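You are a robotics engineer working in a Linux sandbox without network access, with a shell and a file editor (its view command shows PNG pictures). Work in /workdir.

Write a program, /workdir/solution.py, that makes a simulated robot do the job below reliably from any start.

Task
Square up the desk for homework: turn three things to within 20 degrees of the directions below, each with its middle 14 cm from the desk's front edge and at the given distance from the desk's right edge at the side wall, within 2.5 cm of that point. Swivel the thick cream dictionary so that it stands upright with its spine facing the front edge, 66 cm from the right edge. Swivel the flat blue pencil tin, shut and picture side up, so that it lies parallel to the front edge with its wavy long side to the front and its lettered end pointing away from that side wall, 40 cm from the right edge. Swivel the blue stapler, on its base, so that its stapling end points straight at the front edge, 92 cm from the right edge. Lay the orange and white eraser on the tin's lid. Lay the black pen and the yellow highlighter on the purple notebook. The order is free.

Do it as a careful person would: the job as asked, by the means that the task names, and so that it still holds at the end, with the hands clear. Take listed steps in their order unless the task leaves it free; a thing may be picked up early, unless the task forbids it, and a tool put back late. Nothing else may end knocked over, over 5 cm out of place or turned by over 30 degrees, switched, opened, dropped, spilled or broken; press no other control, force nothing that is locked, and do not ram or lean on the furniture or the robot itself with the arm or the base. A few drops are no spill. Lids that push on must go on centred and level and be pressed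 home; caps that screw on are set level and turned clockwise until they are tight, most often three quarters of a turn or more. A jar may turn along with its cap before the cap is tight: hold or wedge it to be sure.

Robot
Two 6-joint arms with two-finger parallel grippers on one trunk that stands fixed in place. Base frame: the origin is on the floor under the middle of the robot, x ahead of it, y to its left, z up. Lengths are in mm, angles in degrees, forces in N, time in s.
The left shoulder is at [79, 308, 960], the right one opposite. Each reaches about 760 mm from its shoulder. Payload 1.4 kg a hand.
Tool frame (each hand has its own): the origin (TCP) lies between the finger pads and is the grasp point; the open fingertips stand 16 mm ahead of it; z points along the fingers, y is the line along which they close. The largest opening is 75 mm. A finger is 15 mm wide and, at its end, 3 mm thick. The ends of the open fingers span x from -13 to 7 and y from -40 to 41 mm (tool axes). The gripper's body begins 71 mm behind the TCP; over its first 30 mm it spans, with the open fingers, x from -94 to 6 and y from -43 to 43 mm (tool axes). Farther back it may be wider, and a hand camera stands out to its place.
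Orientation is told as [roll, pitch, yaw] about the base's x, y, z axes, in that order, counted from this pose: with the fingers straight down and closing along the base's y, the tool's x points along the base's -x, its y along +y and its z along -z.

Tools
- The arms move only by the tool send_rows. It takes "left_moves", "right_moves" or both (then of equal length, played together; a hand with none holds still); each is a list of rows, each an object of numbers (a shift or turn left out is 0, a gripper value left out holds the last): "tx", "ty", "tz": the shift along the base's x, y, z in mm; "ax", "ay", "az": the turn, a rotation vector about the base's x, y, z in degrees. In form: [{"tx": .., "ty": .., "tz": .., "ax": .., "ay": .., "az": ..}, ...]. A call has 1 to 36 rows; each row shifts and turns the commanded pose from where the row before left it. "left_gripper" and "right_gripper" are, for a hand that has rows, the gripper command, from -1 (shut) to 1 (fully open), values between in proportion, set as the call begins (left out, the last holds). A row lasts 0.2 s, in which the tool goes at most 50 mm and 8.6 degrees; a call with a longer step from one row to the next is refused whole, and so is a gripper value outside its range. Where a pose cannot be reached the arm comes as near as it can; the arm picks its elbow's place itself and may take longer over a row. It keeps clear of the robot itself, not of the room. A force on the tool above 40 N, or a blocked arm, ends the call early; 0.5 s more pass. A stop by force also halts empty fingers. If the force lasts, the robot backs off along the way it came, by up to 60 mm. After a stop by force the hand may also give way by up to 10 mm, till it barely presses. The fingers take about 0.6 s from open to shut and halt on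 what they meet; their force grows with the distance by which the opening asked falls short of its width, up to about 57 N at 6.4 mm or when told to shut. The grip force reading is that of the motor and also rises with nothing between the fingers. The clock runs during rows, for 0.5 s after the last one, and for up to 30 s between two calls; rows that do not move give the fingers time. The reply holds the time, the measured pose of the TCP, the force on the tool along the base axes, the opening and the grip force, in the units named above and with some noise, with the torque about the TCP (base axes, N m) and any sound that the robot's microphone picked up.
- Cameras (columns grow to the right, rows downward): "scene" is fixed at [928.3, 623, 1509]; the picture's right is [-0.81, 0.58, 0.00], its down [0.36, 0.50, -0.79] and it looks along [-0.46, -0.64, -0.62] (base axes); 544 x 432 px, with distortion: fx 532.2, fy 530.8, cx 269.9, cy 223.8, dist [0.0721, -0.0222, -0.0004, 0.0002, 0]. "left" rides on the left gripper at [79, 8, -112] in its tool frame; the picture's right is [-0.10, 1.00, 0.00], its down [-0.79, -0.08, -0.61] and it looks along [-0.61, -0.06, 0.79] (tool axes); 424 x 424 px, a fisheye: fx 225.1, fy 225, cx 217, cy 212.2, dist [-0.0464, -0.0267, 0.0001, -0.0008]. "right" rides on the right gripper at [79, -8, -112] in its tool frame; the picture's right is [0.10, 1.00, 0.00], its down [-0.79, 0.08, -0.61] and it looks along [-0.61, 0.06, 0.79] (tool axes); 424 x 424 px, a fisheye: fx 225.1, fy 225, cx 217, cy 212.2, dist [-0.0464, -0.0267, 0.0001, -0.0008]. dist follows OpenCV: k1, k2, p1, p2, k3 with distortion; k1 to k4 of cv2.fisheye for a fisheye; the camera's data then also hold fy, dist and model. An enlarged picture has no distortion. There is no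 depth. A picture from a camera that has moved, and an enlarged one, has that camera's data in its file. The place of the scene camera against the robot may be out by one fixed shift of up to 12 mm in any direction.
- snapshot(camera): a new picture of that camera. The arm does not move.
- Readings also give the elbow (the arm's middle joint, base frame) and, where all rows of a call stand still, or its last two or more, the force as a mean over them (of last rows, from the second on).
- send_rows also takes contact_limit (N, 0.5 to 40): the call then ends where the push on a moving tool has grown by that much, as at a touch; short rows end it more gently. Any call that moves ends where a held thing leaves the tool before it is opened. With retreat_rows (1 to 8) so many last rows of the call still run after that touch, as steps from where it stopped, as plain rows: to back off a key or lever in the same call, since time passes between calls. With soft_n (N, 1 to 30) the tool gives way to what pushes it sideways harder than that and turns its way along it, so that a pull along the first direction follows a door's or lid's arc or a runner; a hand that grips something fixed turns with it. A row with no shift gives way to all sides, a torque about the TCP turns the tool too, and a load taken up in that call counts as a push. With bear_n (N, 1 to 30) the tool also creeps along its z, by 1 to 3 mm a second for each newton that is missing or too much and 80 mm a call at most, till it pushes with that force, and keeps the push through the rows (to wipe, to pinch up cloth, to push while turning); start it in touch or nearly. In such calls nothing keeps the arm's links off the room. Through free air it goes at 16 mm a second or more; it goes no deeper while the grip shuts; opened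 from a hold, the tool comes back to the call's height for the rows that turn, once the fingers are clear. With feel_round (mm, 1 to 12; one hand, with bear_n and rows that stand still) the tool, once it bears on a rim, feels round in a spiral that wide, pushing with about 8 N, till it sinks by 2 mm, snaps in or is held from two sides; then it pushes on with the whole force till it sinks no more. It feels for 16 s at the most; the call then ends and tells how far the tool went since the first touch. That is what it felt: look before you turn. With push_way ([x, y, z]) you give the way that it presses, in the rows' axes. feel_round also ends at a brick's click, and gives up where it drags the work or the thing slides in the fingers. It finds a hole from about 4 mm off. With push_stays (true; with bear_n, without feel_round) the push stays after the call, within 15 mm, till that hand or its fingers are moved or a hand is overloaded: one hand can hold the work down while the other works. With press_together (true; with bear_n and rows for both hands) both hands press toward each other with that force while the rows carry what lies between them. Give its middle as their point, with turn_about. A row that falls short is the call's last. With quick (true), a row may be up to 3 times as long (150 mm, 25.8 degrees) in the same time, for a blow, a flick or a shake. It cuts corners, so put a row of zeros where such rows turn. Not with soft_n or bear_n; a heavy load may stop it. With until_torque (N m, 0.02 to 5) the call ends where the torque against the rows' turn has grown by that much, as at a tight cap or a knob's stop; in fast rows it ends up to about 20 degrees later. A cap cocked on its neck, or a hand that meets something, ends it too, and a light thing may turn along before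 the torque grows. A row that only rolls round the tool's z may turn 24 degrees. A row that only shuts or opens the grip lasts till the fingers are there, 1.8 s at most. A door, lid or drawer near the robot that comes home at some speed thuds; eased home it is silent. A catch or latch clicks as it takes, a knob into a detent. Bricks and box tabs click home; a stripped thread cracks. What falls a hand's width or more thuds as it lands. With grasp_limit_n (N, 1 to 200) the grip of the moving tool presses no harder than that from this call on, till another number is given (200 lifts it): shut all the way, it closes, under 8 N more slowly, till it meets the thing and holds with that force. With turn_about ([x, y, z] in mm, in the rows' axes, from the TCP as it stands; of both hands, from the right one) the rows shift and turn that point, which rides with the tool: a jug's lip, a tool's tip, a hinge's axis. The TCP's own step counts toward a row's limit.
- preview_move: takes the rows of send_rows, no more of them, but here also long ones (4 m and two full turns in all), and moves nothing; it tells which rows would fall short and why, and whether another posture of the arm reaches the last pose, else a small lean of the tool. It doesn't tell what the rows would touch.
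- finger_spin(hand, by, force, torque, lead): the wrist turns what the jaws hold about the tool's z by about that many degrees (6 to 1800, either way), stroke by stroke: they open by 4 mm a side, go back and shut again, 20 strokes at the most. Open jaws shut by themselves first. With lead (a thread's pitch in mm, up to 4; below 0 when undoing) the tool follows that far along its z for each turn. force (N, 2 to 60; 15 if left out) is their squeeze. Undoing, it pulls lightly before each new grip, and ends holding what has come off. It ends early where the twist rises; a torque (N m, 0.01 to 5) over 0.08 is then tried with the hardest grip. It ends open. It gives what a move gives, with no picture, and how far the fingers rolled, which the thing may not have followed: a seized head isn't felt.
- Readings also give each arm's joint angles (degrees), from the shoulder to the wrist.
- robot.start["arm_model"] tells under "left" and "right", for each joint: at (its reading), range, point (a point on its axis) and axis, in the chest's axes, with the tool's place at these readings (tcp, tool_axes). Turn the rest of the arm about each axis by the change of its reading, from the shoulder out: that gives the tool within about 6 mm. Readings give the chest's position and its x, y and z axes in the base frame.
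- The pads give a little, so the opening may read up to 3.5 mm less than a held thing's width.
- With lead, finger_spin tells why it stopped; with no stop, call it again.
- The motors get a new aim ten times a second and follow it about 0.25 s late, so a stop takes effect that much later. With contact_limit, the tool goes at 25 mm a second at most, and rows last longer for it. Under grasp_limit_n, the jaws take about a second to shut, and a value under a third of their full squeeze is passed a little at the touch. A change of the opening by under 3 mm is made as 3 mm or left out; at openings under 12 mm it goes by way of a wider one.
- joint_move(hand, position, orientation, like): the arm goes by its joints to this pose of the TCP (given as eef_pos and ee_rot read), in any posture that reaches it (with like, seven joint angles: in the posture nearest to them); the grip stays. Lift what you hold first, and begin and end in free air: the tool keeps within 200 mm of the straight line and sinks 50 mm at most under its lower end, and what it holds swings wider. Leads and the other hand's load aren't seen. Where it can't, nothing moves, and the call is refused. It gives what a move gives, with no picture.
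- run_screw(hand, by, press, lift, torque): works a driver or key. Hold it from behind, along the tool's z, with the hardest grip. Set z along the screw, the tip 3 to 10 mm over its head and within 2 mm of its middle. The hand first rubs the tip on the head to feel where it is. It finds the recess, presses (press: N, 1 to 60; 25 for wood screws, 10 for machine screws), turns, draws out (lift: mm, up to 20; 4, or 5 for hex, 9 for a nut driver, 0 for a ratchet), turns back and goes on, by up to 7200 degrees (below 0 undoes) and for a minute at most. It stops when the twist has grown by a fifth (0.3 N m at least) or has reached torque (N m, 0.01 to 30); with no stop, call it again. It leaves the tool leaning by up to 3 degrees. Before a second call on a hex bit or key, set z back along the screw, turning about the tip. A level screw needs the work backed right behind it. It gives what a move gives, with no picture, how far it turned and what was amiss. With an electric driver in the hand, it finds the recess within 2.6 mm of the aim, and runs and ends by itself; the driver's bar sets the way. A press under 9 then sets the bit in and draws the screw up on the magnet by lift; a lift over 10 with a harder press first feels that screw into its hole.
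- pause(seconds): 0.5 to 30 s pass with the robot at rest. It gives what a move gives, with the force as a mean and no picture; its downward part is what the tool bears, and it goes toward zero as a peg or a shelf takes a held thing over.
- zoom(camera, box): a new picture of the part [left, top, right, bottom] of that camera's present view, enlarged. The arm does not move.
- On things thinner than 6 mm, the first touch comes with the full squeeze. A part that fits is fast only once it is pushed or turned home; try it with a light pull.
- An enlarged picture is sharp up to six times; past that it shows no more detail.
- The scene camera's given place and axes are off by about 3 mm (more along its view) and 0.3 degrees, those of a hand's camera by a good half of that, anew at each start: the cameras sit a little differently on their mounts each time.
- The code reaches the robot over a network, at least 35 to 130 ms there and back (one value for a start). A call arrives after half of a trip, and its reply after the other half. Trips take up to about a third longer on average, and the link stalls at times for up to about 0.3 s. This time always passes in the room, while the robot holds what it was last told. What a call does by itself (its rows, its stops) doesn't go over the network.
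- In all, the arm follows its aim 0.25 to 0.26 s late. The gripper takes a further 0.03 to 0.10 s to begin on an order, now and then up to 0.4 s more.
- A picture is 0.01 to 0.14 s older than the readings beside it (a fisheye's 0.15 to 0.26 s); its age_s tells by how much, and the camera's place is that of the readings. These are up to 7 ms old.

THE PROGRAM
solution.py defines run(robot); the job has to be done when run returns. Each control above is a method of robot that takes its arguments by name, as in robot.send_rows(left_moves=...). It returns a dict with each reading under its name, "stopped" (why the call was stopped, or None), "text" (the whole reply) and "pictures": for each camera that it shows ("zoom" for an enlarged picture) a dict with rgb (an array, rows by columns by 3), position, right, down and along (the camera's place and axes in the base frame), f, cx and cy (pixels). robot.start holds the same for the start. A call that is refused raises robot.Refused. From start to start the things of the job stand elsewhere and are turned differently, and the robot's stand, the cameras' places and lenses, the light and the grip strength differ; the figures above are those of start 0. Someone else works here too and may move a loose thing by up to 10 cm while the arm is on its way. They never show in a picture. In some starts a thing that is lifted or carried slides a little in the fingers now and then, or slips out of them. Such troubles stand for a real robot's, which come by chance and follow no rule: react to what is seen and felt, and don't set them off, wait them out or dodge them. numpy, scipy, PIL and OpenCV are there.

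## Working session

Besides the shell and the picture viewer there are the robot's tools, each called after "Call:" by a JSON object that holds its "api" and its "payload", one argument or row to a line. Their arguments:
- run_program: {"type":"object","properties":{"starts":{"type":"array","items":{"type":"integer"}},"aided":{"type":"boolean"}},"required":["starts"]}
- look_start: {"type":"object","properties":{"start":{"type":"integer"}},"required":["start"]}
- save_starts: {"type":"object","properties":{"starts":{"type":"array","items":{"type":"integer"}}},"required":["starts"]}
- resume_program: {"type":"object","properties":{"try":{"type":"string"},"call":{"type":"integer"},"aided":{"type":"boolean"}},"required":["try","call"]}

Start 0 reads:
t: 0.0
left_eef_pos: [290.5, 413.7, 996.3]
left_ee_rot: [0.2, 0.5, 0.0]
left_force: [-0.6, -0.1, 0.3]
left_torque: [0.0, 0.03, 0.0]
left_gripper_width: 75.1
left_finger_force: 0.2
left_joint angles: [-22.3, 5.9, 0.0, 94.8, 79.7, 90.4, -22.3]
left_elbow: [103.0, 318.0, 1222.7]
right_eef_pos: [327.9, -217.8, 997.4]
right_ee_rot: [0.5, 0.1, 0.1]
right_force: [-0.7, 0.1, -0.2]
right_torque: [0.01, 0.01, 0.02]
right_gripper_width: 75.1
right_finger_force: 0.1
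right_joint angles: [14.5, 11.1, 0.0, 88.3, 80.5, 89.5, 14.4]
right_elbow: [128.8, -282.0, 1218.9]
chest position: [-0.1, -0.1, 960.1]
chest axes: [[1.0, -0.0002, 0.0], [0.0002, 1.0, 0.0], [0.0, 0.0, 1.0]]
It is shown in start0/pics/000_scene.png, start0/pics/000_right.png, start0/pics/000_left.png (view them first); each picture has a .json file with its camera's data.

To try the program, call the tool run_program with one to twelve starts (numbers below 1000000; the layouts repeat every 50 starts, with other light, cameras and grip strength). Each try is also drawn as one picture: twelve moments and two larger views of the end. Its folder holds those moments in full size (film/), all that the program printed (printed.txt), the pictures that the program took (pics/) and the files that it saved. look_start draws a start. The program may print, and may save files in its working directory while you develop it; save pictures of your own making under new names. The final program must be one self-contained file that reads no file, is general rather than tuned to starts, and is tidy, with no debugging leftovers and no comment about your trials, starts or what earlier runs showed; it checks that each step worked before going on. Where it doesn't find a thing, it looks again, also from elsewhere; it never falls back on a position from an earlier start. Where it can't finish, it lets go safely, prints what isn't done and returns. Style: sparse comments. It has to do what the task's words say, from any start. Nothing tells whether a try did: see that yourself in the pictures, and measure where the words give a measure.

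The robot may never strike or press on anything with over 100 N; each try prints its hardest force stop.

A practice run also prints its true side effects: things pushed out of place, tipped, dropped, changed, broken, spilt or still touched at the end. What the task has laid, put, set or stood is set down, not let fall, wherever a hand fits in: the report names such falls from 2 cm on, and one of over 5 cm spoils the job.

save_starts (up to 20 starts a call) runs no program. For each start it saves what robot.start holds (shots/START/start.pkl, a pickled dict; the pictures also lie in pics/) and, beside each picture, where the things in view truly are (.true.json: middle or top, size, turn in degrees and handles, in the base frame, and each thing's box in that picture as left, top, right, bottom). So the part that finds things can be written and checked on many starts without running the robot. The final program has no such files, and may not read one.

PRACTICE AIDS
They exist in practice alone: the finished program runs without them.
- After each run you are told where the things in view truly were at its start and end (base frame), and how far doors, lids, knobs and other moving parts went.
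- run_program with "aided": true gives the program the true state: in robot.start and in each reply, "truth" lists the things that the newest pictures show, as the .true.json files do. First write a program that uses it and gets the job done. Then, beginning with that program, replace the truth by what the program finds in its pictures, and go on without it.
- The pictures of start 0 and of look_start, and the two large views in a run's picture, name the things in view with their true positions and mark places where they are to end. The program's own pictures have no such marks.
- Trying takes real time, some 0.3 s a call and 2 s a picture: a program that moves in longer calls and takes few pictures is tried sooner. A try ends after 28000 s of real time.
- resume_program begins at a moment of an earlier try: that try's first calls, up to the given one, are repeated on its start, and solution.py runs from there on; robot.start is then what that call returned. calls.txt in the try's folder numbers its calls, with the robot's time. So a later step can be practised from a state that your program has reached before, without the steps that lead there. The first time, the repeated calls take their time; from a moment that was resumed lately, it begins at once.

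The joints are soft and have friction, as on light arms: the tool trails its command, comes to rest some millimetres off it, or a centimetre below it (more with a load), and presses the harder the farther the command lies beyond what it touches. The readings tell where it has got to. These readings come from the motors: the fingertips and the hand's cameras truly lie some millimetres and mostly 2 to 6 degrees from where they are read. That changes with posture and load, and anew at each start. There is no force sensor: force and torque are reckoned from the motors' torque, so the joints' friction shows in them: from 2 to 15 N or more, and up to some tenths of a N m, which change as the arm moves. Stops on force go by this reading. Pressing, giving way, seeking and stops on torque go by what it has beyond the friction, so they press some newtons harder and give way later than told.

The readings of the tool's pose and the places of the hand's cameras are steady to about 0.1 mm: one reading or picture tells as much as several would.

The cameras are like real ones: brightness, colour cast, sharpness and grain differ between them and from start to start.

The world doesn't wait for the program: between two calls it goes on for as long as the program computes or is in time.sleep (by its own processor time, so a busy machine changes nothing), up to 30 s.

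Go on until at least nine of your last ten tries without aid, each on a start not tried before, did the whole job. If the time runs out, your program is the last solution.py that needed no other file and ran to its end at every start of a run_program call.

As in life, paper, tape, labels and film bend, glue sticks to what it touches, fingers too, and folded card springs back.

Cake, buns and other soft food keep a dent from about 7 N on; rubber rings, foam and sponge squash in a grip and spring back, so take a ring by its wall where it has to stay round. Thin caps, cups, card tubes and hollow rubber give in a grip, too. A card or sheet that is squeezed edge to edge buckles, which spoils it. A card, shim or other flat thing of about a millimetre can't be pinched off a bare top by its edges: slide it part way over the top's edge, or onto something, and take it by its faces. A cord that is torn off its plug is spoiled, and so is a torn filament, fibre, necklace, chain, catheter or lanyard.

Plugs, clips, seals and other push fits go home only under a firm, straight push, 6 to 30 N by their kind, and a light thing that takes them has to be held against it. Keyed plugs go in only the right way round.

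```bash
cd /workdir; ls -laR . | head -50; cat start0/pics/*.json; nproc; free -g; python3 -c "import cv2, scipy, numpy; print(cv2.__version__, scipy.__version__, numpy.__version__)"; pip list 2>/dev/null
```

```text
.:
total 16
drwxr-xr-x  4 agent agent 4096 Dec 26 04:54 .
drwxr-xr-x 22 root  root  4096 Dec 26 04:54 ..
drwxr-xr-x  2 agent agent 4096 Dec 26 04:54 pics
drwxr-xr-x  3 agent agent 4096 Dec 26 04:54 start0

./pics:
total 8
drwxr-xr-x 2 agent agent 4096 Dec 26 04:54 .
drwxr-xr-x 4 agent agent 4096 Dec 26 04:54 ..

./start0:
total 12
drwxr-xr-x 3 agent agent 4096 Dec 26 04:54 .
drwxr-xr-x 4 agent agent 4096 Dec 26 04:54 ..
drwxr-xr-x 2 agent agent 4096 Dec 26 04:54 pics

./start0/pics:
total 780
drwxr-xr-x 2 agent agent   4096 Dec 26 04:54 .
drwxr-xr-x 3 agent agent   4096 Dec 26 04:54 ..
-rw-r--r-- 1 agent agent    275 Jan  1  1970 000_left.json
-rw-r--r-- 1 agent agent 270274 Jan  1  1970 000_left.png
-rw-r--r-- 1 agent agent    275 Jan  1  1970 000_right.json
-rw-r--r-- 1 agent agent 209206 Jan  1  1970 000_right.png
-rw-r--r-- 1 agent agent    274 Jan  1  1970 000_scene.json
-rw-r--r-- 1 agent agent 291647 Jan  1  1970 000_scene.png
{"position": [212.2, 422.4, 1109.2], "right": [0.0975, 0.9952, 0.0011], "down": [0.7919, -0.0783, 0.6055], "along": [0.6028, -0.0582, -0.7958], "f": 225.1, "cx": 217.0, "cy": 212.2, "fy": 225.0, "dist": [-0.0464, -0.0267, 0.0001, -0.0008], "model": "fisheye", "age_s": 0.229}{"position": [248.9, -226.2, 1110.5], "right": [-0.0986, 0.9952, 0.0063], "down": [0.7871, 0.0742, 0.6123], "along": [0.6088, 0.0653, -0.7906], "f": 225.1, "cx": 217.0, "cy": 212.2, "fy": 225.0, "dist": [-0.0464, -0.0267, 0.0001, -0.0008], "model": "fisheye", "age_s": 0.221}{"position": [928.3, 623.0, 1509.0], "right": [-0.8124, 0.583, 0.0], "down": [0.3599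, 0.5015, -0.7867], "along": [-0.4587, -0.6392, -0.6173], "f": 532.2, "cx": 269.9, "cy": 223.8, "fy": 530.8, "dist": [0.0721, -0.0222, -0.0004, 0.0002, 0], "model": "radial", "age_s": 0.033}2
               total        used        free      shared  buff/cache   available
Mem:               3           0           3           0           0           3
Swap:              0           0           0
4.12.0 1.16.1 2.3.5
```

View /workdir/start0/pics/000_scene.png

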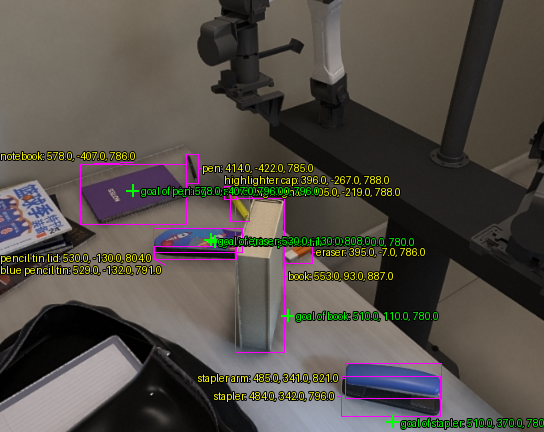

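View /workdir/start0/pics/000_right.png

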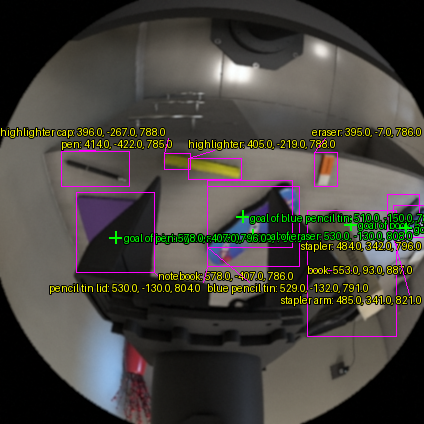

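View /workdir/start0/pics/000_left.png

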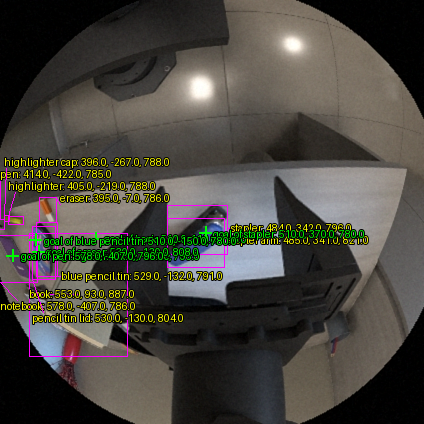

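Call:
{"api": "save_starts", "payload": {
  "starts": [0,1,2,3,4,5,6,7,8,9,10,11,12,13,14,15,16,17,18,19]
}}

```text
shots/0: start.pkl, pics/000_scene.true.json, pics/000_right.true.json, pics/000_left.true.json
shots/1: start.pkl, pics/000_scene.true.json, pics/000_right.true.json, pics/000_left.true.json
shots/2: start.pkl, pics/000_scene.true.json, pics/000_right.true.json, pics/000_left.true.json
shots/3: start.pkl, pics/000_scene.true.json, pics/000_right.true.json, pics/000_left.true.json
shots/4: start.pkl, pics/000_scene.true.json, pics/000_right.true.json, pics/000_left.true.json
shots/5: start.pkl, pics/000_scene.true.json, pics/000_right.true.json, pics/000_left.true.json
shots/6: start.pkl, pics/000_scene.true.json, pics/000_right.true.json, pics/000_left.true.json
shots/7: start.pkl, pics/000_scene.true.json, pics/000_right.true.json, pics/000_left.true.json
shots/8: start.pkl, pics/000_scene.true.json, pics/000_right.true.json, pics/000_left.true.json
shots/9: start.pkl, pics/000_scene.true.json, pics/000_right.true.json, pics/000_left.true.json
shots/10: start.pkl, pics/000_scene.true.json, pics/000_right.true.json, pics/000_left.true.json
shots/11: start.pkl, pics/000_scene.true.json, pics/000_right.true.json, pics/000_left.true.json
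shots/12: start.pkl, pics/000_scene.true.json, pics/000_right.true.json, pics/000_left.true.json
shots/13: start.pkl, pics/000_scene.true.json, pics/000_right.true.json, pics/000_left.true.json
shots/14: start.pkl, pics/000_scene.true.json, pics/000_right.true.json, pics/000_left.true.json
shots/15: start.pkl, pics/000_scene.true.json, pics/000_right.true.json, pics/000_left.true.json
shots/16: start.pkl, pics/000_scene.true.json, pics/000_right.true.json, pics/000_left.true.json
shots/17: start.pkl, pics/000_scene.true.json, pics/000_right.true.json, pics/000_left.true.json
start 18: the simulator could not run this start; take another
shots/19: start.pkl, pics/000_scene.true.json, pics/000_right.true.json, pics/000_left.true.json
```

```bash
cd /workdir; ls -R shots/0; cat shots/0/pics/000_scene.true.json; echo; python3 -c "
import pickle
s=pickle.load(open('shots/0/start.pkl','rb'))
for k,v in s.items():
    if k=='pictures':
        for c,p in v.items(): print(c,{a:(b if a!='rgb' else b.shape) for a,b in p.items()})
    else: print(k,repr(v))
"
```

```text
shots/0:
pics
start.pkl

shots/0/pics:
000_left.json
000_left.png
000_left.true.json
000_right.json
000_right.png
000_right.true.json
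000_scene.json
000_scene.png
000_scene.true.json
{"time_s": 0.0, "things": [{"name": "book", "centre": [553.0, 93.0, 887.0], "size": [52.0, 150.0, 215.0], "yaw": -45.0, "tilt": 0, "foot_top_z": [780.0, 995.0], "box": [235, 198, 284, 352]}, {"name": "desk front strip", "top": [505.0, 140.0, 780.0], "size": [1240.0, 250.0], "yaw": -90.0}, {"name": "stapler", "centre": [484.0, 342.0, 796.0], "size": [150.0, 38.0, 32.0], "yaw": -50.0, "tilt": 0, "foot_top_z": [780.0, 812.0], "box": [341, 376, 440, 416]}, {"name": "highlighter", "centre": [405.0, -219.0, 788.0], "size": [17.0, 17.0, 109.0], "yaw": -100.0, "tilt": 90, "foot_top_z": [780.0, 797.0], "box": [230, 194, 249, 221]}, {"name": "notebook", "centre": [578.0, -407.0, 786.0], "size": [155.0, 210.0, 13.0], "yaw": -94.0, "tilt": 0, "foot_top_z": [780.0, 793.0], "box": [80, 164, 186, 224]}, {"name": "blue pencil tin", "centre": [529.0, -132.0, 791.0], "size": [230.0, 68.0, 22.0], "yaw": -40.0, "tilt": 0, "foot_top_z": [780.0, 802.0], "box": [154, 246, 236, 259]}, {"name": "eraser", "centre": [395.0, -7.0, 786.0], "size": [62.0, 22.0, 12.0], "yaw": 3.0, "tilt": 0, "foot_top_z": [780.0, 792.0], "box": [283, 242, 312, 263]}, {"name": "pen", "centre": [414.0, -422.0, 785.0], "size": [142.0, 12.0, 10.0], "yaw": 70.0, "tilt": 0, "foot_top_z": [780.0, 790.0], "box": [186, 154, 198, 183]}, {"name": "highlighter cap", "centre": [396.0, -267.0, 788.0], "size": [17.0, 17.0, 38.0], "yaw": -101.0, "tilt": 90, "foot_top_z": [780.0, 797.0], "box": [224, 186, 236, 199]}, {"name": "stapler arm", "centre": [485.0, 341.0, 821.0], "handles": [[458.0, 373.0, 836.0]], "moves": "turns", "axis": [-0.77, -0.64, 0.0], "pivot": [522.0, 297.0, 804.0], "now": -0.0, "shut_open": [0.0, 9.0], "box": [345, 363, 441, 398]}, {"name": "pencil tin lid", "centre":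 [530.0, -130.0, 804.0], "handles": [[492.0, -144.0, 803.0]], "moves": "turns", "axis": [-0.77, 0.64, 0.0], "pivot": [551.0, -105.0, 798.0], "now": -0.0, "shut_open": [0.0, 130.0], "box": [153, 228, 242, 252]}]}
stopped None
text 't: 0.0\nleft_eef_pos: [290.5, 413.7, 996.3]\nleft_ee_rot: [0.2, 0.5, 0.0]\nleft_force: [-0.6, -0.1, 0.3]\nleft_torque: [0.0, 0.03, 0.0]\nleft_gripper_width: 75.1\nleft_finger_force: 0.2\nleft_joint angles: [-22.3, 5.9, 0.0, 94.8, 79.7, 90.4, -22.3]\nleft_elbow: [103.0, 318.0, 1222.7]\nright_eef_pos: [327.9, -217.8, 997.4]\nright_ee_rot: [0.5, 0.1, 0.1]\nright_force: [-0.7, 0.1, -0.2]\nright_torque: [0.01, 0.01, 0.02]\nright_gripper_width: 75.1\nright_finger_force: 0.1\nright_joint angles: [14.5, 11.1, 0.0, 88.3, 80.5, 89.5, 14.4]\nright_elbow: [128.8, -282.0, 1218.9]\nchest position: [-0.1, -0.1, 960.1]\nchest axes: [[1.0, -0.0002, 0.0], [0.0002, 1.0, 0.0], [0.0, 0.0, 1.0]]'
t 0.0
left_eef_pos [290.5, 413.7, 996.3]
left_ee_rot [0.2, 0.5, 0.0]
left_force [-0.6, -0.1, 0.3]
left_torque [0.0, 0.03, 0.0]
left_gripper_width 75.1
left_finger_force 0.2
left_joint angles [-22.3, 5.9, 0.0, 94.8, 79.7, 90.4, -22.3]
left_elbow [103.0, 318.0, 1222.7]
right_eef_pos [327.9, -217.8, 997.4]
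right_ee_rot [0.5, 0.1, 0.1]
right_force [-0.7, 0.1, -0.2]
right_torque [0.01, 0.01, 0.02]
right_gripper_width 75.1
right_finger_force 0.1
right_joint angles [14.5, 11.1, 0.0, 88.3, 80.5, 89.5, 14.4]
right_elbow [128.8, -282.0, 1218.9]
chest position [-0.1, -0.1, 960.1]
chest axes [[1.0, -0.0002, 0.0], [0.0002, 1.0, 0.0], [0.0, 0.0, 1.0]]
scene {'position': array([ 928.3,  623. , 1509. ]), 'right': array([-0.8124,  0.583 ,  0.    ]), 'down': array([ 0.3599,  0.5015, -0.7867]), 'along': array([-0.4587, -0.6392, -0.6173]), 'f': 532.2, 'cx': 269.9, 'cy': 223.8, 'fy': 530.8, 'dist': array([ 0.0721, -0.0222, -0.0004,  0.0002,  0.    ]), 'model': 'radial', 'age_s': 0.033, 'rgb': (432, 544, 3)}
right {'position': array([ 248.9, -226.2, 1110.5]), 'right': array([-0.0986,  0.9952,  0.0063]), 'down': array([0.7871, 0.0742, 0.6123]), 'along': array([ 0.6088,  0.0653, -0.7906]), 'f': 225.1, 'cx': 217.0, 'cy': 212.2, 'fy': 225.0, 'dist': array([-0.0464, -0.0267,  0.0001, -0.0008]), 'model': 'fisheye', 'age_s': 0.221, 'rgb': (424, 424, 3)}
left {'position': array([ 212.2,  422.4, 1109.2]), 'right': array([0.0975, 0.9952, 0.0011]), 'down': array([ 0.7919, -0.0783,  0.6055]), 'along': array([ 0.6028, -0.0582, -0.7958]), 'f': 225.1, 'cx': 217.0, 'cy': 212.2, 'fy': 225.0, 'dist': array([-0.0464, -0.0267,  0.0001, -0.0008]), 'model': 'fisheye', 'age_s': 0.229, 'rgb': (424, 424, 3)}
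arm_model {'left': {'at': [-22.31, 5.86, 0.0, 94.79, 79.73, 90.39, -22.29], 'range': [[-148.0, 173.0], [-88.0, 118.0], [0.0, 0.0], [2.0, 175.0], [-88.0, 88.0], [2.0, 178.0], [-118.0, 118.0]], 'point': [[60.0, 300.0, -40.9], [78.5, 307.6, 0.0], [78.5, 307.6, 0.0], [103.4, 317.8, 262.6], [336.4, 413.4, 276.3], [372.5, 428.2, 202.1], [335.7, 413.4, 167.0]], 'axis': [[0.0, 0.0, -1.0], [-0.3796, 0.9251, 0.0], [0.0, 0.0, 0.0], [-0.3796, 0.9251, 0.0], [-0.3796, 0.9251, 0.0], [0.9251, 0.3796, -0.0066], [0.0087, -0.0038, 1.0]], 'slides': [False, False, False, False, False, False, False], 'tcp': [290.5, 413.9, 36.4], 'tool_axes': [[-1.0, -0.0003, 0.0087], [-0.0003, 1.0, 0.0038], [-0.0087, 0.0038, -1.0]]}, 'right': {'at': [14.54, 11.13, 0.0, 88.3, 80.51, 89.52, 14.44], 'range': [[-148.0, 173.0], [-88.0, 118.0], [0.0, 0.0], [2.0, 175.0], [-88.0, 88.0], [2.0, 178.0], [-118.0, 118.0]], 'point': [[60.0, -300.0, -40.9], [79.4, -295.0, 0.0], [79.4, -295.0, 0.0], [128.7, -282.2, 259.0], [372.2, -219.0, 278.1], [410.5, -209.1, 204.1], [372.2, -218.7, 168.8]], 'axis': [[0.0, 0.0, 1.0], [-0.2511, 0.968, 0.0], [0.0, 0.0, 0.0], [-0.2511, 0.968, 0.0], [-0.2511, 0.968, 0.0], [-0.968, -0.2511, -0.0009], [-0.0012, 0.0083, -1.0]], 'slides': [False, False, False, False, False, False, False], 'tcp': [328.0, -217.7, 37.8], 'tool_axes': [[-1.0, -0.0018, 0.0012], [-0.0017, 1.0, 0.0083], [-0.0012, 0.0083, -1.0]]}}
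```

```bash
cd /workdir; cat > tab.py <<'E'
import pickle,json,glob,os,numpy as np
for s in sorted(int(x) for x in os.listdir('shots')):
    if not os.path.exists(f'shots/{s}/start.pkl'): continue
    st=pickle.load(open(f'shots/{s}/start.pkl','rb'))
    T={}
    for c in ['scene','left','right']:
        for t in json.load(open(f'shots/{s}/pics/000_{c}.true.json'))['things']: T[t['name']]=t
    print('==',s,'L',st['left_eef_pos'],st['left_ee_rot'],'R',st['right_eef_pos'],st['right_ee_rot'],'chest',st['chest position'],st['chest axes'][0],'cam',st['pictures']['scene']['position'],st['pictures']['scene']['along'],st['pictures']['scene']['f'])
    for n in sorted(T):
        t=T[n]
        if 'pivot' in t: continue
        print('    ',n,t.get('centre',t.get('top')),t.get('size'),t.get('yaw'))
E
python3 tab.py
```

```text
== 0 L [290.5, 413.7, 996.3] [0.2, 0.5, 0.0] R [327.9, -217.8, 997.4] [0.5, 0.1, 0.1] chest [-0.1, -0.1, 960.1] [1.0, -0.0002, 0.0] cam [ 928.3  623.  1509. ] [-0.4587 -0.6392 -0.6173] 532.2
     blue pencil tin [529.0, -132.0, 791.0] [230.0, 68.0, 22.0] -40.0
     book [553.0, 93.0, 887.0] [52.0, 150.0, 215.0] -45.0
     desk front strip [505.0, 140.0, 780.0] [1240.0, 250.0] -90.0
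     eraser [395.0, -7.0, 786.0] [62.0, 22.0, 12.0] 3.0
     highlighter [405.0, -219.0, 788.0] [17.0, 17.0, 109.0] -100.0
     highlighter cap [396.0, -267.0, 788.0] [17.0, 17.0, 38.0] -101.0
     notebook [578.0, -407.0, 786.0] [155.0, 210.0, 13.0] -94.0
     pen [414.0, -422.0, 785.0] [142.0, 12.0, 10.0] 70.0
     stapler [484.0, 342.0, 796.0] [150.0, 38.0, 32.0] -50.0
== 1 L [304.3, 387.9, 997.2] [0.6, 0.2, 0.3] R [262.6, -292.9, 997.1] [0.2, 0.2, 0.0] chest [-0.1, -0.0, 960.0] [1.0, 0.0, 0.0] cam [1003.8 -338.1 1745. ] [-0.528   0.2171 -0.821 ] 455.7
     blue pencil tin [479.0, -182.0, 791.0] [230.0, 68.0, 22.0] -40.0
     book [484.0, 85.0, 887.0] [52.0, 150.0, 215.0] -45.0
     desk front strip [455.0, 90.0, 780.0] [1240.0, 250.0] -90.0
     eraser [343.0, -32.0, 786.0] [62.0, 22.0, 12.0] -66.0
     highlighter [355.0, -269.0, 788.0] [17.0, 17.0, 109.0] -100.0
     highlighter cap [346.0, -316.0, 788.0] [17.0, 17.0, 38.0] -101.0
     lead's small plug [652.0, 555.0, 788.0] [12.0, 6.0, 33.0] 0.0
     notebook [534.0, -486.0, 786.0] [155.0, 210.0, 13.0] 84.0
     pen [350.0, -422.0, 785.0] [142.0, 12.0, 10.0] -103.0
     stapler [468.0, 382.0, 796.0] [150.0, 38.0, 32.0] -50.0
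== 2 L [277.1, 442.8, 995.5] [0.7, 0.0, 0.1] R [285.6, -171.3, 997.6] [0.4, 0.1, -0.1] chest [-0.0, 0.2, 959.9] [1.0, -0.0002, 0.0] cam [ 938.1  286.6 1756.8] [-0.4604 -0.3231 -0.8268] 464.2
     blue pencil tin [529.0, -132.0, 791.0] [230.0, 68.0, 22.0] -40.0
     book [527.0, 185.0, 887.0] [52.0, 150.0, 215.0] -45.0
     desk front strip [505.0, 140.0, 780.0] [1240.0, 250.0] -90.0
     eraser [400.0, 53.0, 786.0] [62.0, 22.0, 12.0] 67.0
     highlighter [405.0, -219.0, 788.0] [17.0, 17.0, 109.0] -100.0
     highlighter cap [396.0, -267.0, 788.0] [17.0, 17.0, 38.0] -101.0
     notebook [570.0, -396.0, 786.0] [155.0, 210.0, 13.0] 165.0
     pen [412.0, -412.0, 785.0] [142.0, 12.0, 10.0] -60.0
     stapler [592.0, 357.0, 796.0] [150.0, 38.0, 32.0] -50.0
== 3 L [285.9, 430.9, 995.4] [0.6, -0.2, 0.2] R [318.7, -231.0, 1019.8] [0.3, 0.2, -0.1] chest [-0.1, 0.1, 959.9] [1.0, -0.0002, 0.0] cam [ 655.7  815.1 1468.5] [-0.158  -0.7664 -0.6226] 434.0
     blue pencil tin [579.0, -132.0, 791.0] [230.0, 68.0, 22.0] -40.0
     book [663.0, 60.0, 887.0] [52.0, 150.0, 215.0] -45.0
     desk front strip [555.0, 140.0, 780.0] [1240.0, 250.0] -90.0
     eraser [496.0, 13.0, 786.0] [62.0, 22.0, 12.0] 5.0
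     highlighter [455.0, -219.0, 788.0] [17.0, 17.0, 109.0] -100.0
     highlighter cap [446.0, -267.0, 788.0] [17.0, 17.0, 38.0] -101.0
     notebook [605.0, -442.0, 786.0] [155.0, 210.0, 13.0] 1.0
     pen [466.0, -382.0, 785.0] [142.0, 12.0, 10.0] -114.0
     stapler [543.0, 396.0, 796.0] [150.0, 38.0, 32.0] -50.0
== 4 L [267.3, 454.0, 995.4] [0.7, 0.2, -0.1] R [297.2, -148.7, 998.6] [0.3, 0.2, 0.3] chest [0.0, -0.0, 960.0] [1.0, -0.0002, 0.0] cam [ 908.8  438.4 1810.5] [-0.3592 -0.3766 -0.8539] 411.5
     blue pencil tin [596.0, -114.0, 791.0] [230.0, 68.0, 22.0] -40.0
     book [658.0, 73.0, 887.0] [52.0, 150.0, 215.0] -45.0
     desk front strip [555.0, 140.0, 780.0] [1240.0, 250.0] -90.0
     eraser [450.0, 89.0, 786.0] [62.0, 22.0, 12.0] -81.0
     highlighter [455.0, -219.0, 788.0] [17.0, 17.0, 109.0] -100.0
     highlighter cap [446.0, -267.0, 788.0] [17.0, 17.0, 38.0] -101.0
     notebook [621.0, -415.0, 786.0] [155.0, 210.0, 13.0] 55.0
     pen [470.0, -400.0, 785.0] [142.0, 12.0, 10.0] -90.0
     stapler [669.0, 442.0, 796.0] [150.0, 38.0, 32.0] -50.0
== 5 L [287.0, 427.3, 996.8] [0.6, -0.1, 0.2] R [296.2, -151.9, 999.0] [0.4, 0.1, 0.2] chest [-0.1, 0.1, 960.1] [1.0, -0.0002, 0.0] cam [1143.4  414.  2070.8] [-0.4599 -0.3706 -0.8069] 587.3
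     blue pencil tin [579.0, -182.0, 791.0] [230.0, 68.0, 22.0] -40.0
     book [630.0, 12.0, 887.0] [52.0, 150.0, 215.0] -45.0
     desk front strip [555.0, 90.0, 780.0] [1240.0, 250.0] -90.0
     eraser [452.0, -11.0, 786.0] [62.0, 22.0, 12.0] -91.0
     highlighter [455.0, -269.0, 788.0] [17.0, 17.0, 109.0] -100.0
     highlighter cap [446.0, -317.0, 788.0] [17.0, 17.0, 38.0] -101.0
     notebook [648.0, -465.0, 786.0] [155.0, 210.0, 13.0] -172.0
     pen [462.0, -433.0, 785.0] [142.0, 12.0, 10.0] 61.0
     stapler [590.0, 258.0, 796.0] [150.0, 38.0, 32.0] -50.0
== 6 L [275.0, 444.6, 994.7] [0.7, 0.2, 0.0] R [301.0, -141.7, 998.1] [0.5, 0.0, 0.1] chest [0.1, 0.1, 960.1] [1.0, -0.0002, 0.0] cam [ 930.3 -392.  1772.1] [-0.4022  0.2801 -0.8716] 426.6
     blue pencil tin [547.0, -162.0, 791.0] [230.0, 68.0, 22.0] -40.0
     book [490.0, 136.0, 887.0] [52.0, 150.0, 215.0] -45.0
     desk front strip [505.0, 140.0, 780.0] [1240.0, 250.0] -90.0
     eraser [509.0, 8.0, 786.0] [62.0, 22.0, 12.0] 1.0
     highlighter [405.0, -219.0, 788.0] [17.0, 17.0, 109.0] -100.0
     highlighter cap [396.0, -267.0, 788.0] [17.0, 17.0, 38.0] -101.0
     notebook [565.0, -395.0, 786.0] [155.0, 210.0, 13.0] 71.0
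     pen [420.0, -400.0, 785.0] [142.0, 12.0, 10.0] -90.0
     stapler [617.0, 443.0, 796.0] [150.0, 38.0, 32.0] -50.0
== 7 L [283.1, 434.0, 995.5] [0.7, 0.1, 0.0] R [286.2, -171.6, 998.8] [0.4, -0.1, 0.0] chest [0.1, 0.1, 959.9] [1.0, -0.0002, 0.0] cam [1028.2  329.4 1670.7] [-0.5995 -0.2983 -0.7428] 456.9
     blue pencil tin [499.0, -27.0, 791.0] [230.0, 68.0, 22.0] -40.0
     book [460.0, 240.0, 887.0] [52.0, 150.0, 215.0] -45.0
     desk front strip [455.0, 190.0, 780.0] [1240.0, 250.0] -90.0
     eraser [344.0, 110.0, 786.0] [62.0, 22.0, 12.0] 79.0
     highlighter [355.0, -169.0, 788.0] [17.0, 17.0, 109.0] -100.0
     highlighter cap [346.0, -217.0, 788.0] [17.0, 17.0, 38.0] -101.0
     notebook [528.0, -376.0, 786.0] [155.0, 210.0, 13.0] -178.0
     pen [401.0, -315.0, 785.0] [142.0, 12.0, 10.0] -89.0
     stapler [441.0, 450.0, 796.0] [150.0, 38.0, 32.0] -50.0
== 8 L [273.9, 446.3, 996.4] [0.6, -0.1, 0.0] R [285.3, -172.7, 998.2] [0.5, -0.2, 0.0] chest [-0.0, 0.1, 960.0] [1.0, -0.0002, 0.0] cam [1162.   -52.5 1773.1] [-0.6023  0.0255 -0.7979] 443.6
     blue pencil tin [579.0, -132.0, 791.0] [230.0, 68.0, 22.0] -40.0
     book [487.0, 113.0, 887.0] [52.0, 150.0, 215.0] -45.0
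     desk front strip [555.0, 140.0, 780.0] [1240.0, 250.0] -90.0
     eraser [472.0, 7.0, 786.0] [62.0, 22.0, 12.0] 177.0
     highlighter [455.0, -219.0, 788.0] [17.0, 17.0, 109.0] -100.0
     highlighter cap [446.0, -267.0, 788.0] [17.0, 17.0, 38.0] -101.0
     notebook [624.0, -438.0, 786.0] [155.0, 210.0, 13.0] -80.0
     pen [455.0, -376.0, 785.0] [142.0, 12.0, 10.0] 92.0
     stapler [558.0, 483.0, 796.0] [150.0, 38.0, 32.0] -50.0
== 9 L [290.3, 419.8, 994.3] [0.7, 0.0, 0.3] R [328.3, -218.1, 997.9] [0.3, 0.1, -0.1] chest [-0.1, 0.2, 960.0] [1.0, -0.0002, 0.0] cam [ 906.7  581.4 1547.6] [-0.5097 -0.5504 -0.6613] 476.8
     blue pencil tin [549.0, -122.0, 791.0] [230.0, 68.0, 22.0] -40.0
     book [517.0, 70.0, 887.0] [52.0, 150.0, 215.0] -45.0
     desk front strip [505.0, 140.0, 780.0] [1240.0, 250.0] -90.0
     eraser [399.0, 49.0, 786.0] [62.0, 22.0, 12.0] -108.0
     highlighter [405.0, -219.0, 788.0] [17.0, 17.0, 109.0] -100.0
     highlighter cap [396.0, -267.0, 788.0] [17.0, 17.0, 38.0] -101.0
     notebook [565.0, -431.0, 786.0] [155.0, 210.0, 13.0] 180.0
     pen [437.0, -396.0, 785.0] [142.0, 12.0, 10.0] -90.0
     stapler [443.0, 334.0, 796.0] [150.0, 38.0, 32.0] -50.0
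== 10 L [265.7, 456.5, 995.8] [0.7, -0.1, 0.0] R [300.0, -146.7, 997.9] [-0.2, -0.2, 0.2] chest [-0.0, -0.1, 960.0] [1.0, -0.0002, 0.0] cam [ 992.9  655.  1426.2] [-0.5758 -0.577  -0.5792] 460.2
     blue pencil tin [596.0, -102.0, 791.0] [230.0, 68.0, 22.0] -40.0
     book [560.0, 87.0, 887.0] [52.0, 150.0, 215.0] -45.0
     desk front strip [555.0, 190.0, 780.0] [1240.0, 250.0] -90.0
     eraser [454.0, 55.0, 786.0] [62.0, 22.0, 12.0] 102.0
     highlighter [455.0, -169.0, 788.0] [17.0, 17.0, 109.0] -100.0
     highlighter cap [446.0, -217.0, 788.0] [17.0, 17.0, 38.0] -101.0
     notebook [579.0, -360.0, 786.0] [155.0, 210.0, 13.0] 174.0
     pen [470.0, -350.0, 785.0] [142.0, 12.0, 10.0] -90.0
     stapler [664.0, 330.0, 796.0] [150.0, 38.0, 32.0] -50.0
== 11 L [305.6, 387.7, 995.6] [0.6, 0.3, 0.2] R [277.6, -280.4, 1029.7] [0.3, -0.2, -0.1] chest [0.1, 0.1, 959.9] [1.0, -0.0002, 0.0] cam [ 997.3  448.9 1563.6] [-0.6004 -0.4756 -0.6429] 459.5
     blue pencil tin [479.0, -182.0, 791.0] [230.0, 68.0, 22.0] -40.0
     book [505.0, 2.0, 887.0] [52.0, 150.0, 215.0] -45.0
     desk front strip [455.0, 90.0, 780.0] [1240.0, 250.0] -90.0
     eraser [341.0, -5.0, 786.0] [62.0, 22.0, 12.0] 74.0
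     highlighter [355.0, -269.0, 788.0] [17.0, 17.0, 109.0] -100.0
     highlighter cap [346.0, -317.0, 788.0] [17.0, 17.0, 38.0] -101.0
     notebook [526.0, -470.0, 786.0] [155.0, 210.0, 13.0] -174.0
     pen [362.0, -473.0, 785.0] [142.0, 12.0, 10.0] 54.0
     stapler [433.0, 350.0, 796.0] [150.0, 38.0, 32.0] -50.0
== 12 L [283.1, 431.8, 997.7] [0.8, 0.2, 0.2] R [315.2, -236.9, 1019.1] [0.3, -0.1, 0.0] chest [0.1, -0.1, 960.0] [1.0, -0.0002, 0.0] cam [ 376.5  744.4 1553.1] [ 0.1157 -0.7234 -0.6807] 437.2
     blue pencil tin [599.0, -181.0, 791.0] [230.0, 68.0, 22.0] -40.0
     book [651.0, 174.0, 887.0] [52.0, 150.0, 215.0] -45.0
     desk front strip [555.0, 140.0, 780.0] [1240.0, 250.0] -90.0
     eraser [541.0, -3.0, 786.0] [62.0, 22.0, 12.0] 23.0
     highlighter [455.0, -219.0, 788.0] [17.0, 17.0, 109.0] -100.0
     highlighter cap [446.0, -267.0, 788.0] [17.0, 17.0, 38.0] -101.0
     notebook [615.0, -406.0, 786.0] [155.0, 210.0, 13.0] -178.0
     pen [482.0, -441.0, 785.0] [142.0, 12.0, 10.0] -113.0
     stapler [540.0, 330.0, 796.0] [150.0, 38.0, 32.0] -50.0
== 13 L [253.0, 475.0, 997.3] [0.7, 0.1, 0.1] R [260.6, -83.4, 999.1] [0.1, -0.3, 0.2] chest [0.0, -0.2, 960.0] [1.0, 0.0, 0.0] cam [ 944.3 -250.6 1768. ] [-0.4867  0.2161 -0.8464] 428.9
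     blue pencil tin [529.0, -82.0, 791.0] [230.0, 68.0, 22.0] -40.0
     book [457.0, 253.0, 887.0] [52.0, 150.0, 215.0] -45.0
     desk front strip [505.0, 190.0, 780.0] [1240.0, 250.0] -90.0
     eraser [400.0, 51.0, 786.0] [62.0, 22.0, 12.0] 172.0
     highlighter [405.0, -169.0, 788.0] [17.0, 17.0, 109.0] -100.0
     highlighter cap [396.0, -216.0, 788.0] [17.0, 17.0, 38.0] -101.0
     notebook [567.0, -350.0, 786.0] [155.0, 210.0, 13.0] -3.0
     pen [411.0, -346.0, 785.0] [142.0, 12.0, 10.0] 74.0
     stapler [420.0, 450.0, 796.0] [150.0, 38.0, 32.0] -50.0
== 14 L [281.4, 435.9, 996.9] [0.8, 0.1, 0.1] R [324.5, -224.6, 998.8] [0.3, -0.2, 0.0] chest [-0.0, 0.1, 960.2] [1.0, -0.0002, 0.0] cam [ 967.3  603.5 1581.9] [-0.4962 -0.5286 -0.6887] 468.0
     blue pencil tin [529.0, -182.0, 791.0] [230.0, 68.0, 22.0] -40.0
     book [614.0, 106.0, 887.0] [52.0, 150.0, 215.0] -45.0
     desk front strip [505.0, 90.0, 780.0] [1240.0, 250.0] -90.0
     eraser [430.0, -36.0, 786.0] [62.0, 22.0, 12.0] -2.0
     highlighter [405.0, -269.0, 788.0] [17.0, 17.0, 109.0] -100.0
     highlighter cap [396.0, -317.0, 788.0] [17.0, 17.0, 38.0] -101.0
     notebook [569.0, -441.0, 786.0] [155.0, 210.0, 13.0] 113.0
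     pen [414.0, -425.0, 785.0] [142.0, 12.0, 10.0] -86.0
     stapler [607.0, 407.0, 796.0] [150.0, 38.0, 32.0] -50.0
== 15 L [286.7, 426.8, 996.4] [0.4, -0.1, 0.1] R [293.8, -156.8, 1030.4] [0.5, 0.0, 0.2] chest [-0.0, -0.1, 960.0] [1.0, -0.0002, 0.0] cam [ 973.3  354.6 1808.3] [-0.4476 -0.3608 -0.8182] 489.2
     blue pencil tin [579.0, -182.0, 791.0] [230.0, 68.0, 22.0] -40.0
     book [491.0, 77.0, 887.0] [52.0, 150.0, 215.0] -45.0
     desk front strip [555.0, 90.0, 780.0] [1240.0, 250.0] -90.0
     eraser [502.0, -47.0, 786.0] [62.0, 22.0, 12.0] -172.0
     highlighter [455.0, -269.0, 788.0] [17.0, 17.0, 109.0] -100.0
     highlighter cap [446.0, -317.0, 788.0] [17.0, 17.0, 38.0] -101.0
     notebook [615.0, -454.0, 786.0] [155.0, 210.0, 13.0] -104.0
     pen [462.0, -460.0, 785.0] [142.0, 12.0, 10.0] -84.0
     stapler [531.0, 438.0, 796.0] [150.0, 38.0, 32.0] -50.0
== 16 L [306.2, 130.0, 999.5] [-0.4, 0.0, -0.2] R [300.6, -147.3, 999.4] [0.1, -0.6, 0.1] chest [-0.0, -0.1, 959.9] [1.0, -0.0002, 0.0] cam [ 904.4  305.1 1705.2] [-0.4456 -0.3551 -0.8218] 519.1
     blue pencil tin [529.0, -132.0, 791.0] [230.0, 68.0, 22.0] -40.0
     book [610.0, 99.0, 887.0] [52.0, 150.0, 215.0] -45.0
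     desk front strip [505.0, 140.0, 780.0] [1240.0, 250.0] -90.0
     eraser [419.0, 3.0, 786.0] [62.0, 22.0, 12.0] -163.0
     highlighter [405.0, -219.0, 788.0] [17.0, 17.0, 109.0] -100.0
     highlighter cap [396.0, -267.0, 788.0] [17.0, 17.0, 38.0] -101.0
     notebook [583.0, -386.0, 786.0] [155.0, 210.0, 13.0] 180.0
     pen [427.0, -375.0, 785.0] [142.0, 12.0, 10.0] 95.0
     stapler [595.0, 266.0, 796.0] [150.0, 38.0, 32.0] -50.0
== 17 L [285.2, 429.4, 997.7] [0.7, 0.0, 0.3] R [325.8, -221.4, 998.8] [0.4, 0.0, 0.1] chest [-0.1, -0.1, 960.0] [1.0, -0.0002, 0.0] cam [1063.1 -381.3 1588.7] [-0.6296  0.2831 -0.7235] 463.1
     blue pencil tin [479.0, -132.0, 791.0] [230.0, 68.0, 22.0] -40.0
     book [457.0, 198.0, 887.0] [52.0, 150.0, 215.0] -45.0
     desk front strip [455.0, 140.0, 780.0] [1240.0, 250.0] -90.0
     eraser [346.0, 36.0, 786.0] [62.0, 22.0, 12.0] 46.0
     highlighter [355.0, -219.0, 788.0] [17.0, 17.0, 109.0] -100.0
     highlighter cap [346.0, -267.0, 788.0] [17.0, 17.0, 38.0] -101.0
     notebook [540.0, -390.0, 786.0] [155.0, 210.0, 13.0] -90.0
     pen [367.0, -453.0, 785.0] [142.0, 12.0, 10.0] -56.0
     stapler [455.0, 458.0, 796.0] [150.0, 38.0, 32.0] -50.0
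== 19 L [274.9, 444.4, 996.0] [0.8, 0.1, 0.3] R [306.9, -134.0, 999.0] [-0.1, -0.4, 0.1] chest [0.3, -0.0, 960.1] [1.0, -0.0002, 0.0] cam [1075.3  144.  1718.9] [-0.5832 -0.2071 -0.7855] 477.7
     blue pencil tin [547.0, -157.0, 791.0] [230.0, 68.0, 22.0] -40.0
     book [620.0, 95.0, 887.0] [52.0, 150.0, 215.0] -45.0
     desk front strip [505.0, 140.0, 780.0] [1240.0, 250.0] -90.0
     eraser [415.0, 10.0, 786.0] [62.0, 22.0, 12.0] -90.0
     highlighter [405.0, -219.0, 788.0] [17.0, 17.0, 109.0] -100.0
     highlighter cap [396.0, -267.0, 788.0] [17.0, 17.0, 38.0] -101.0
     notebook [566.0, -410.0, 786.0] [155.0, 210.0, 13.0] -73.0
     pen [420.0, -400.0, 785.0] [142.0, 12.0, 10.0] -90.0
     stapler [626.0, 304.0, 796.0] [150.0, 38.0, 32.0] -50.0
```

```bash
cd /workdir; mkdir -p v; python3 -c "
import pickle,cv2,numpy as np
ims=[]
for s in [0,1,2,3,4,5,6,7,8]:
    st=pickle.load(open(f'shots/{s}/start.pkl','rb'))
    ims.append(st['pictures']['scene']['rgb'][:,:,::-1])
print([i.shape for i in ims])
cv2.imwrite('v/m.png',np.vstack([np.hstack(ims[i*3:i*3+3]) for i in range(3)]))
"
```

```text
[(432, 544, 3), (432, 544, 3), (432, 544, 3), (432, 544, 3), (432, 544, 3), (432, 544, 3), (432, 544, 3), (432, 544, 3), (432, 544, 3)]
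```

View /workdir/v/m.png

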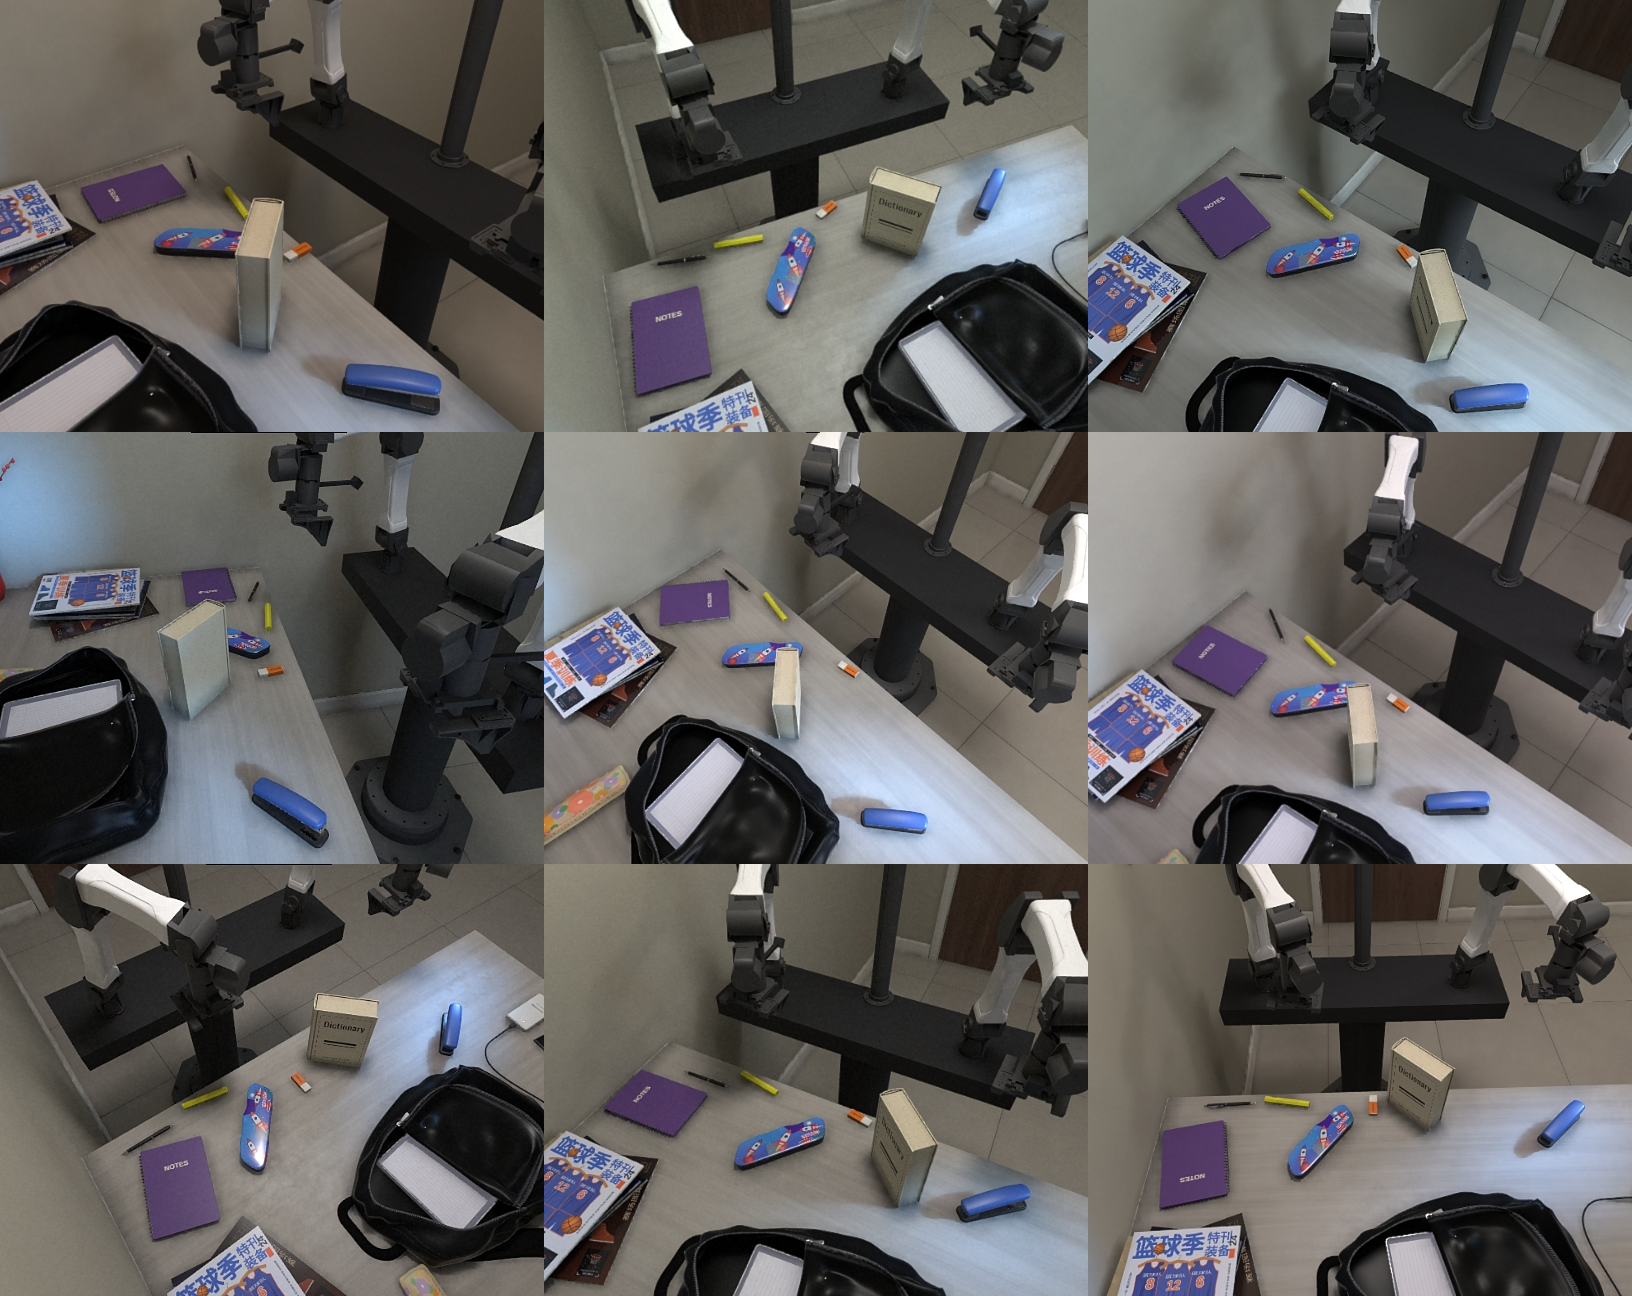

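```bash
cd /workdir; python3 -c "
import pickle,cv2,numpy as np
ims=[]
for s in [9,10,11,12,13,14,15,16,17]:
    st=pickle.load(open(f'shots/{s}/start.pkl','rb'))
    ims.append(st['pictures']['scene']['rgb'][:,:,::-1])
cv2.imwrite('v/m.png',np.vstack([np.hstack(ims[i*3:i*3+3]) for i in range(3)]))
ims=[]
for s in [0,1,3,7]:
    st=pickle.load(open(f'shots/{s}/start.pkl','rb'))
    ims.append(np.vstack([st['pictures'][c]['rgb'][:,:,::-1] for c in ['right','left']]))
cv2.imwrite('v/m2.png',np.hstack(ims))
"
```

```text
(no output)
```

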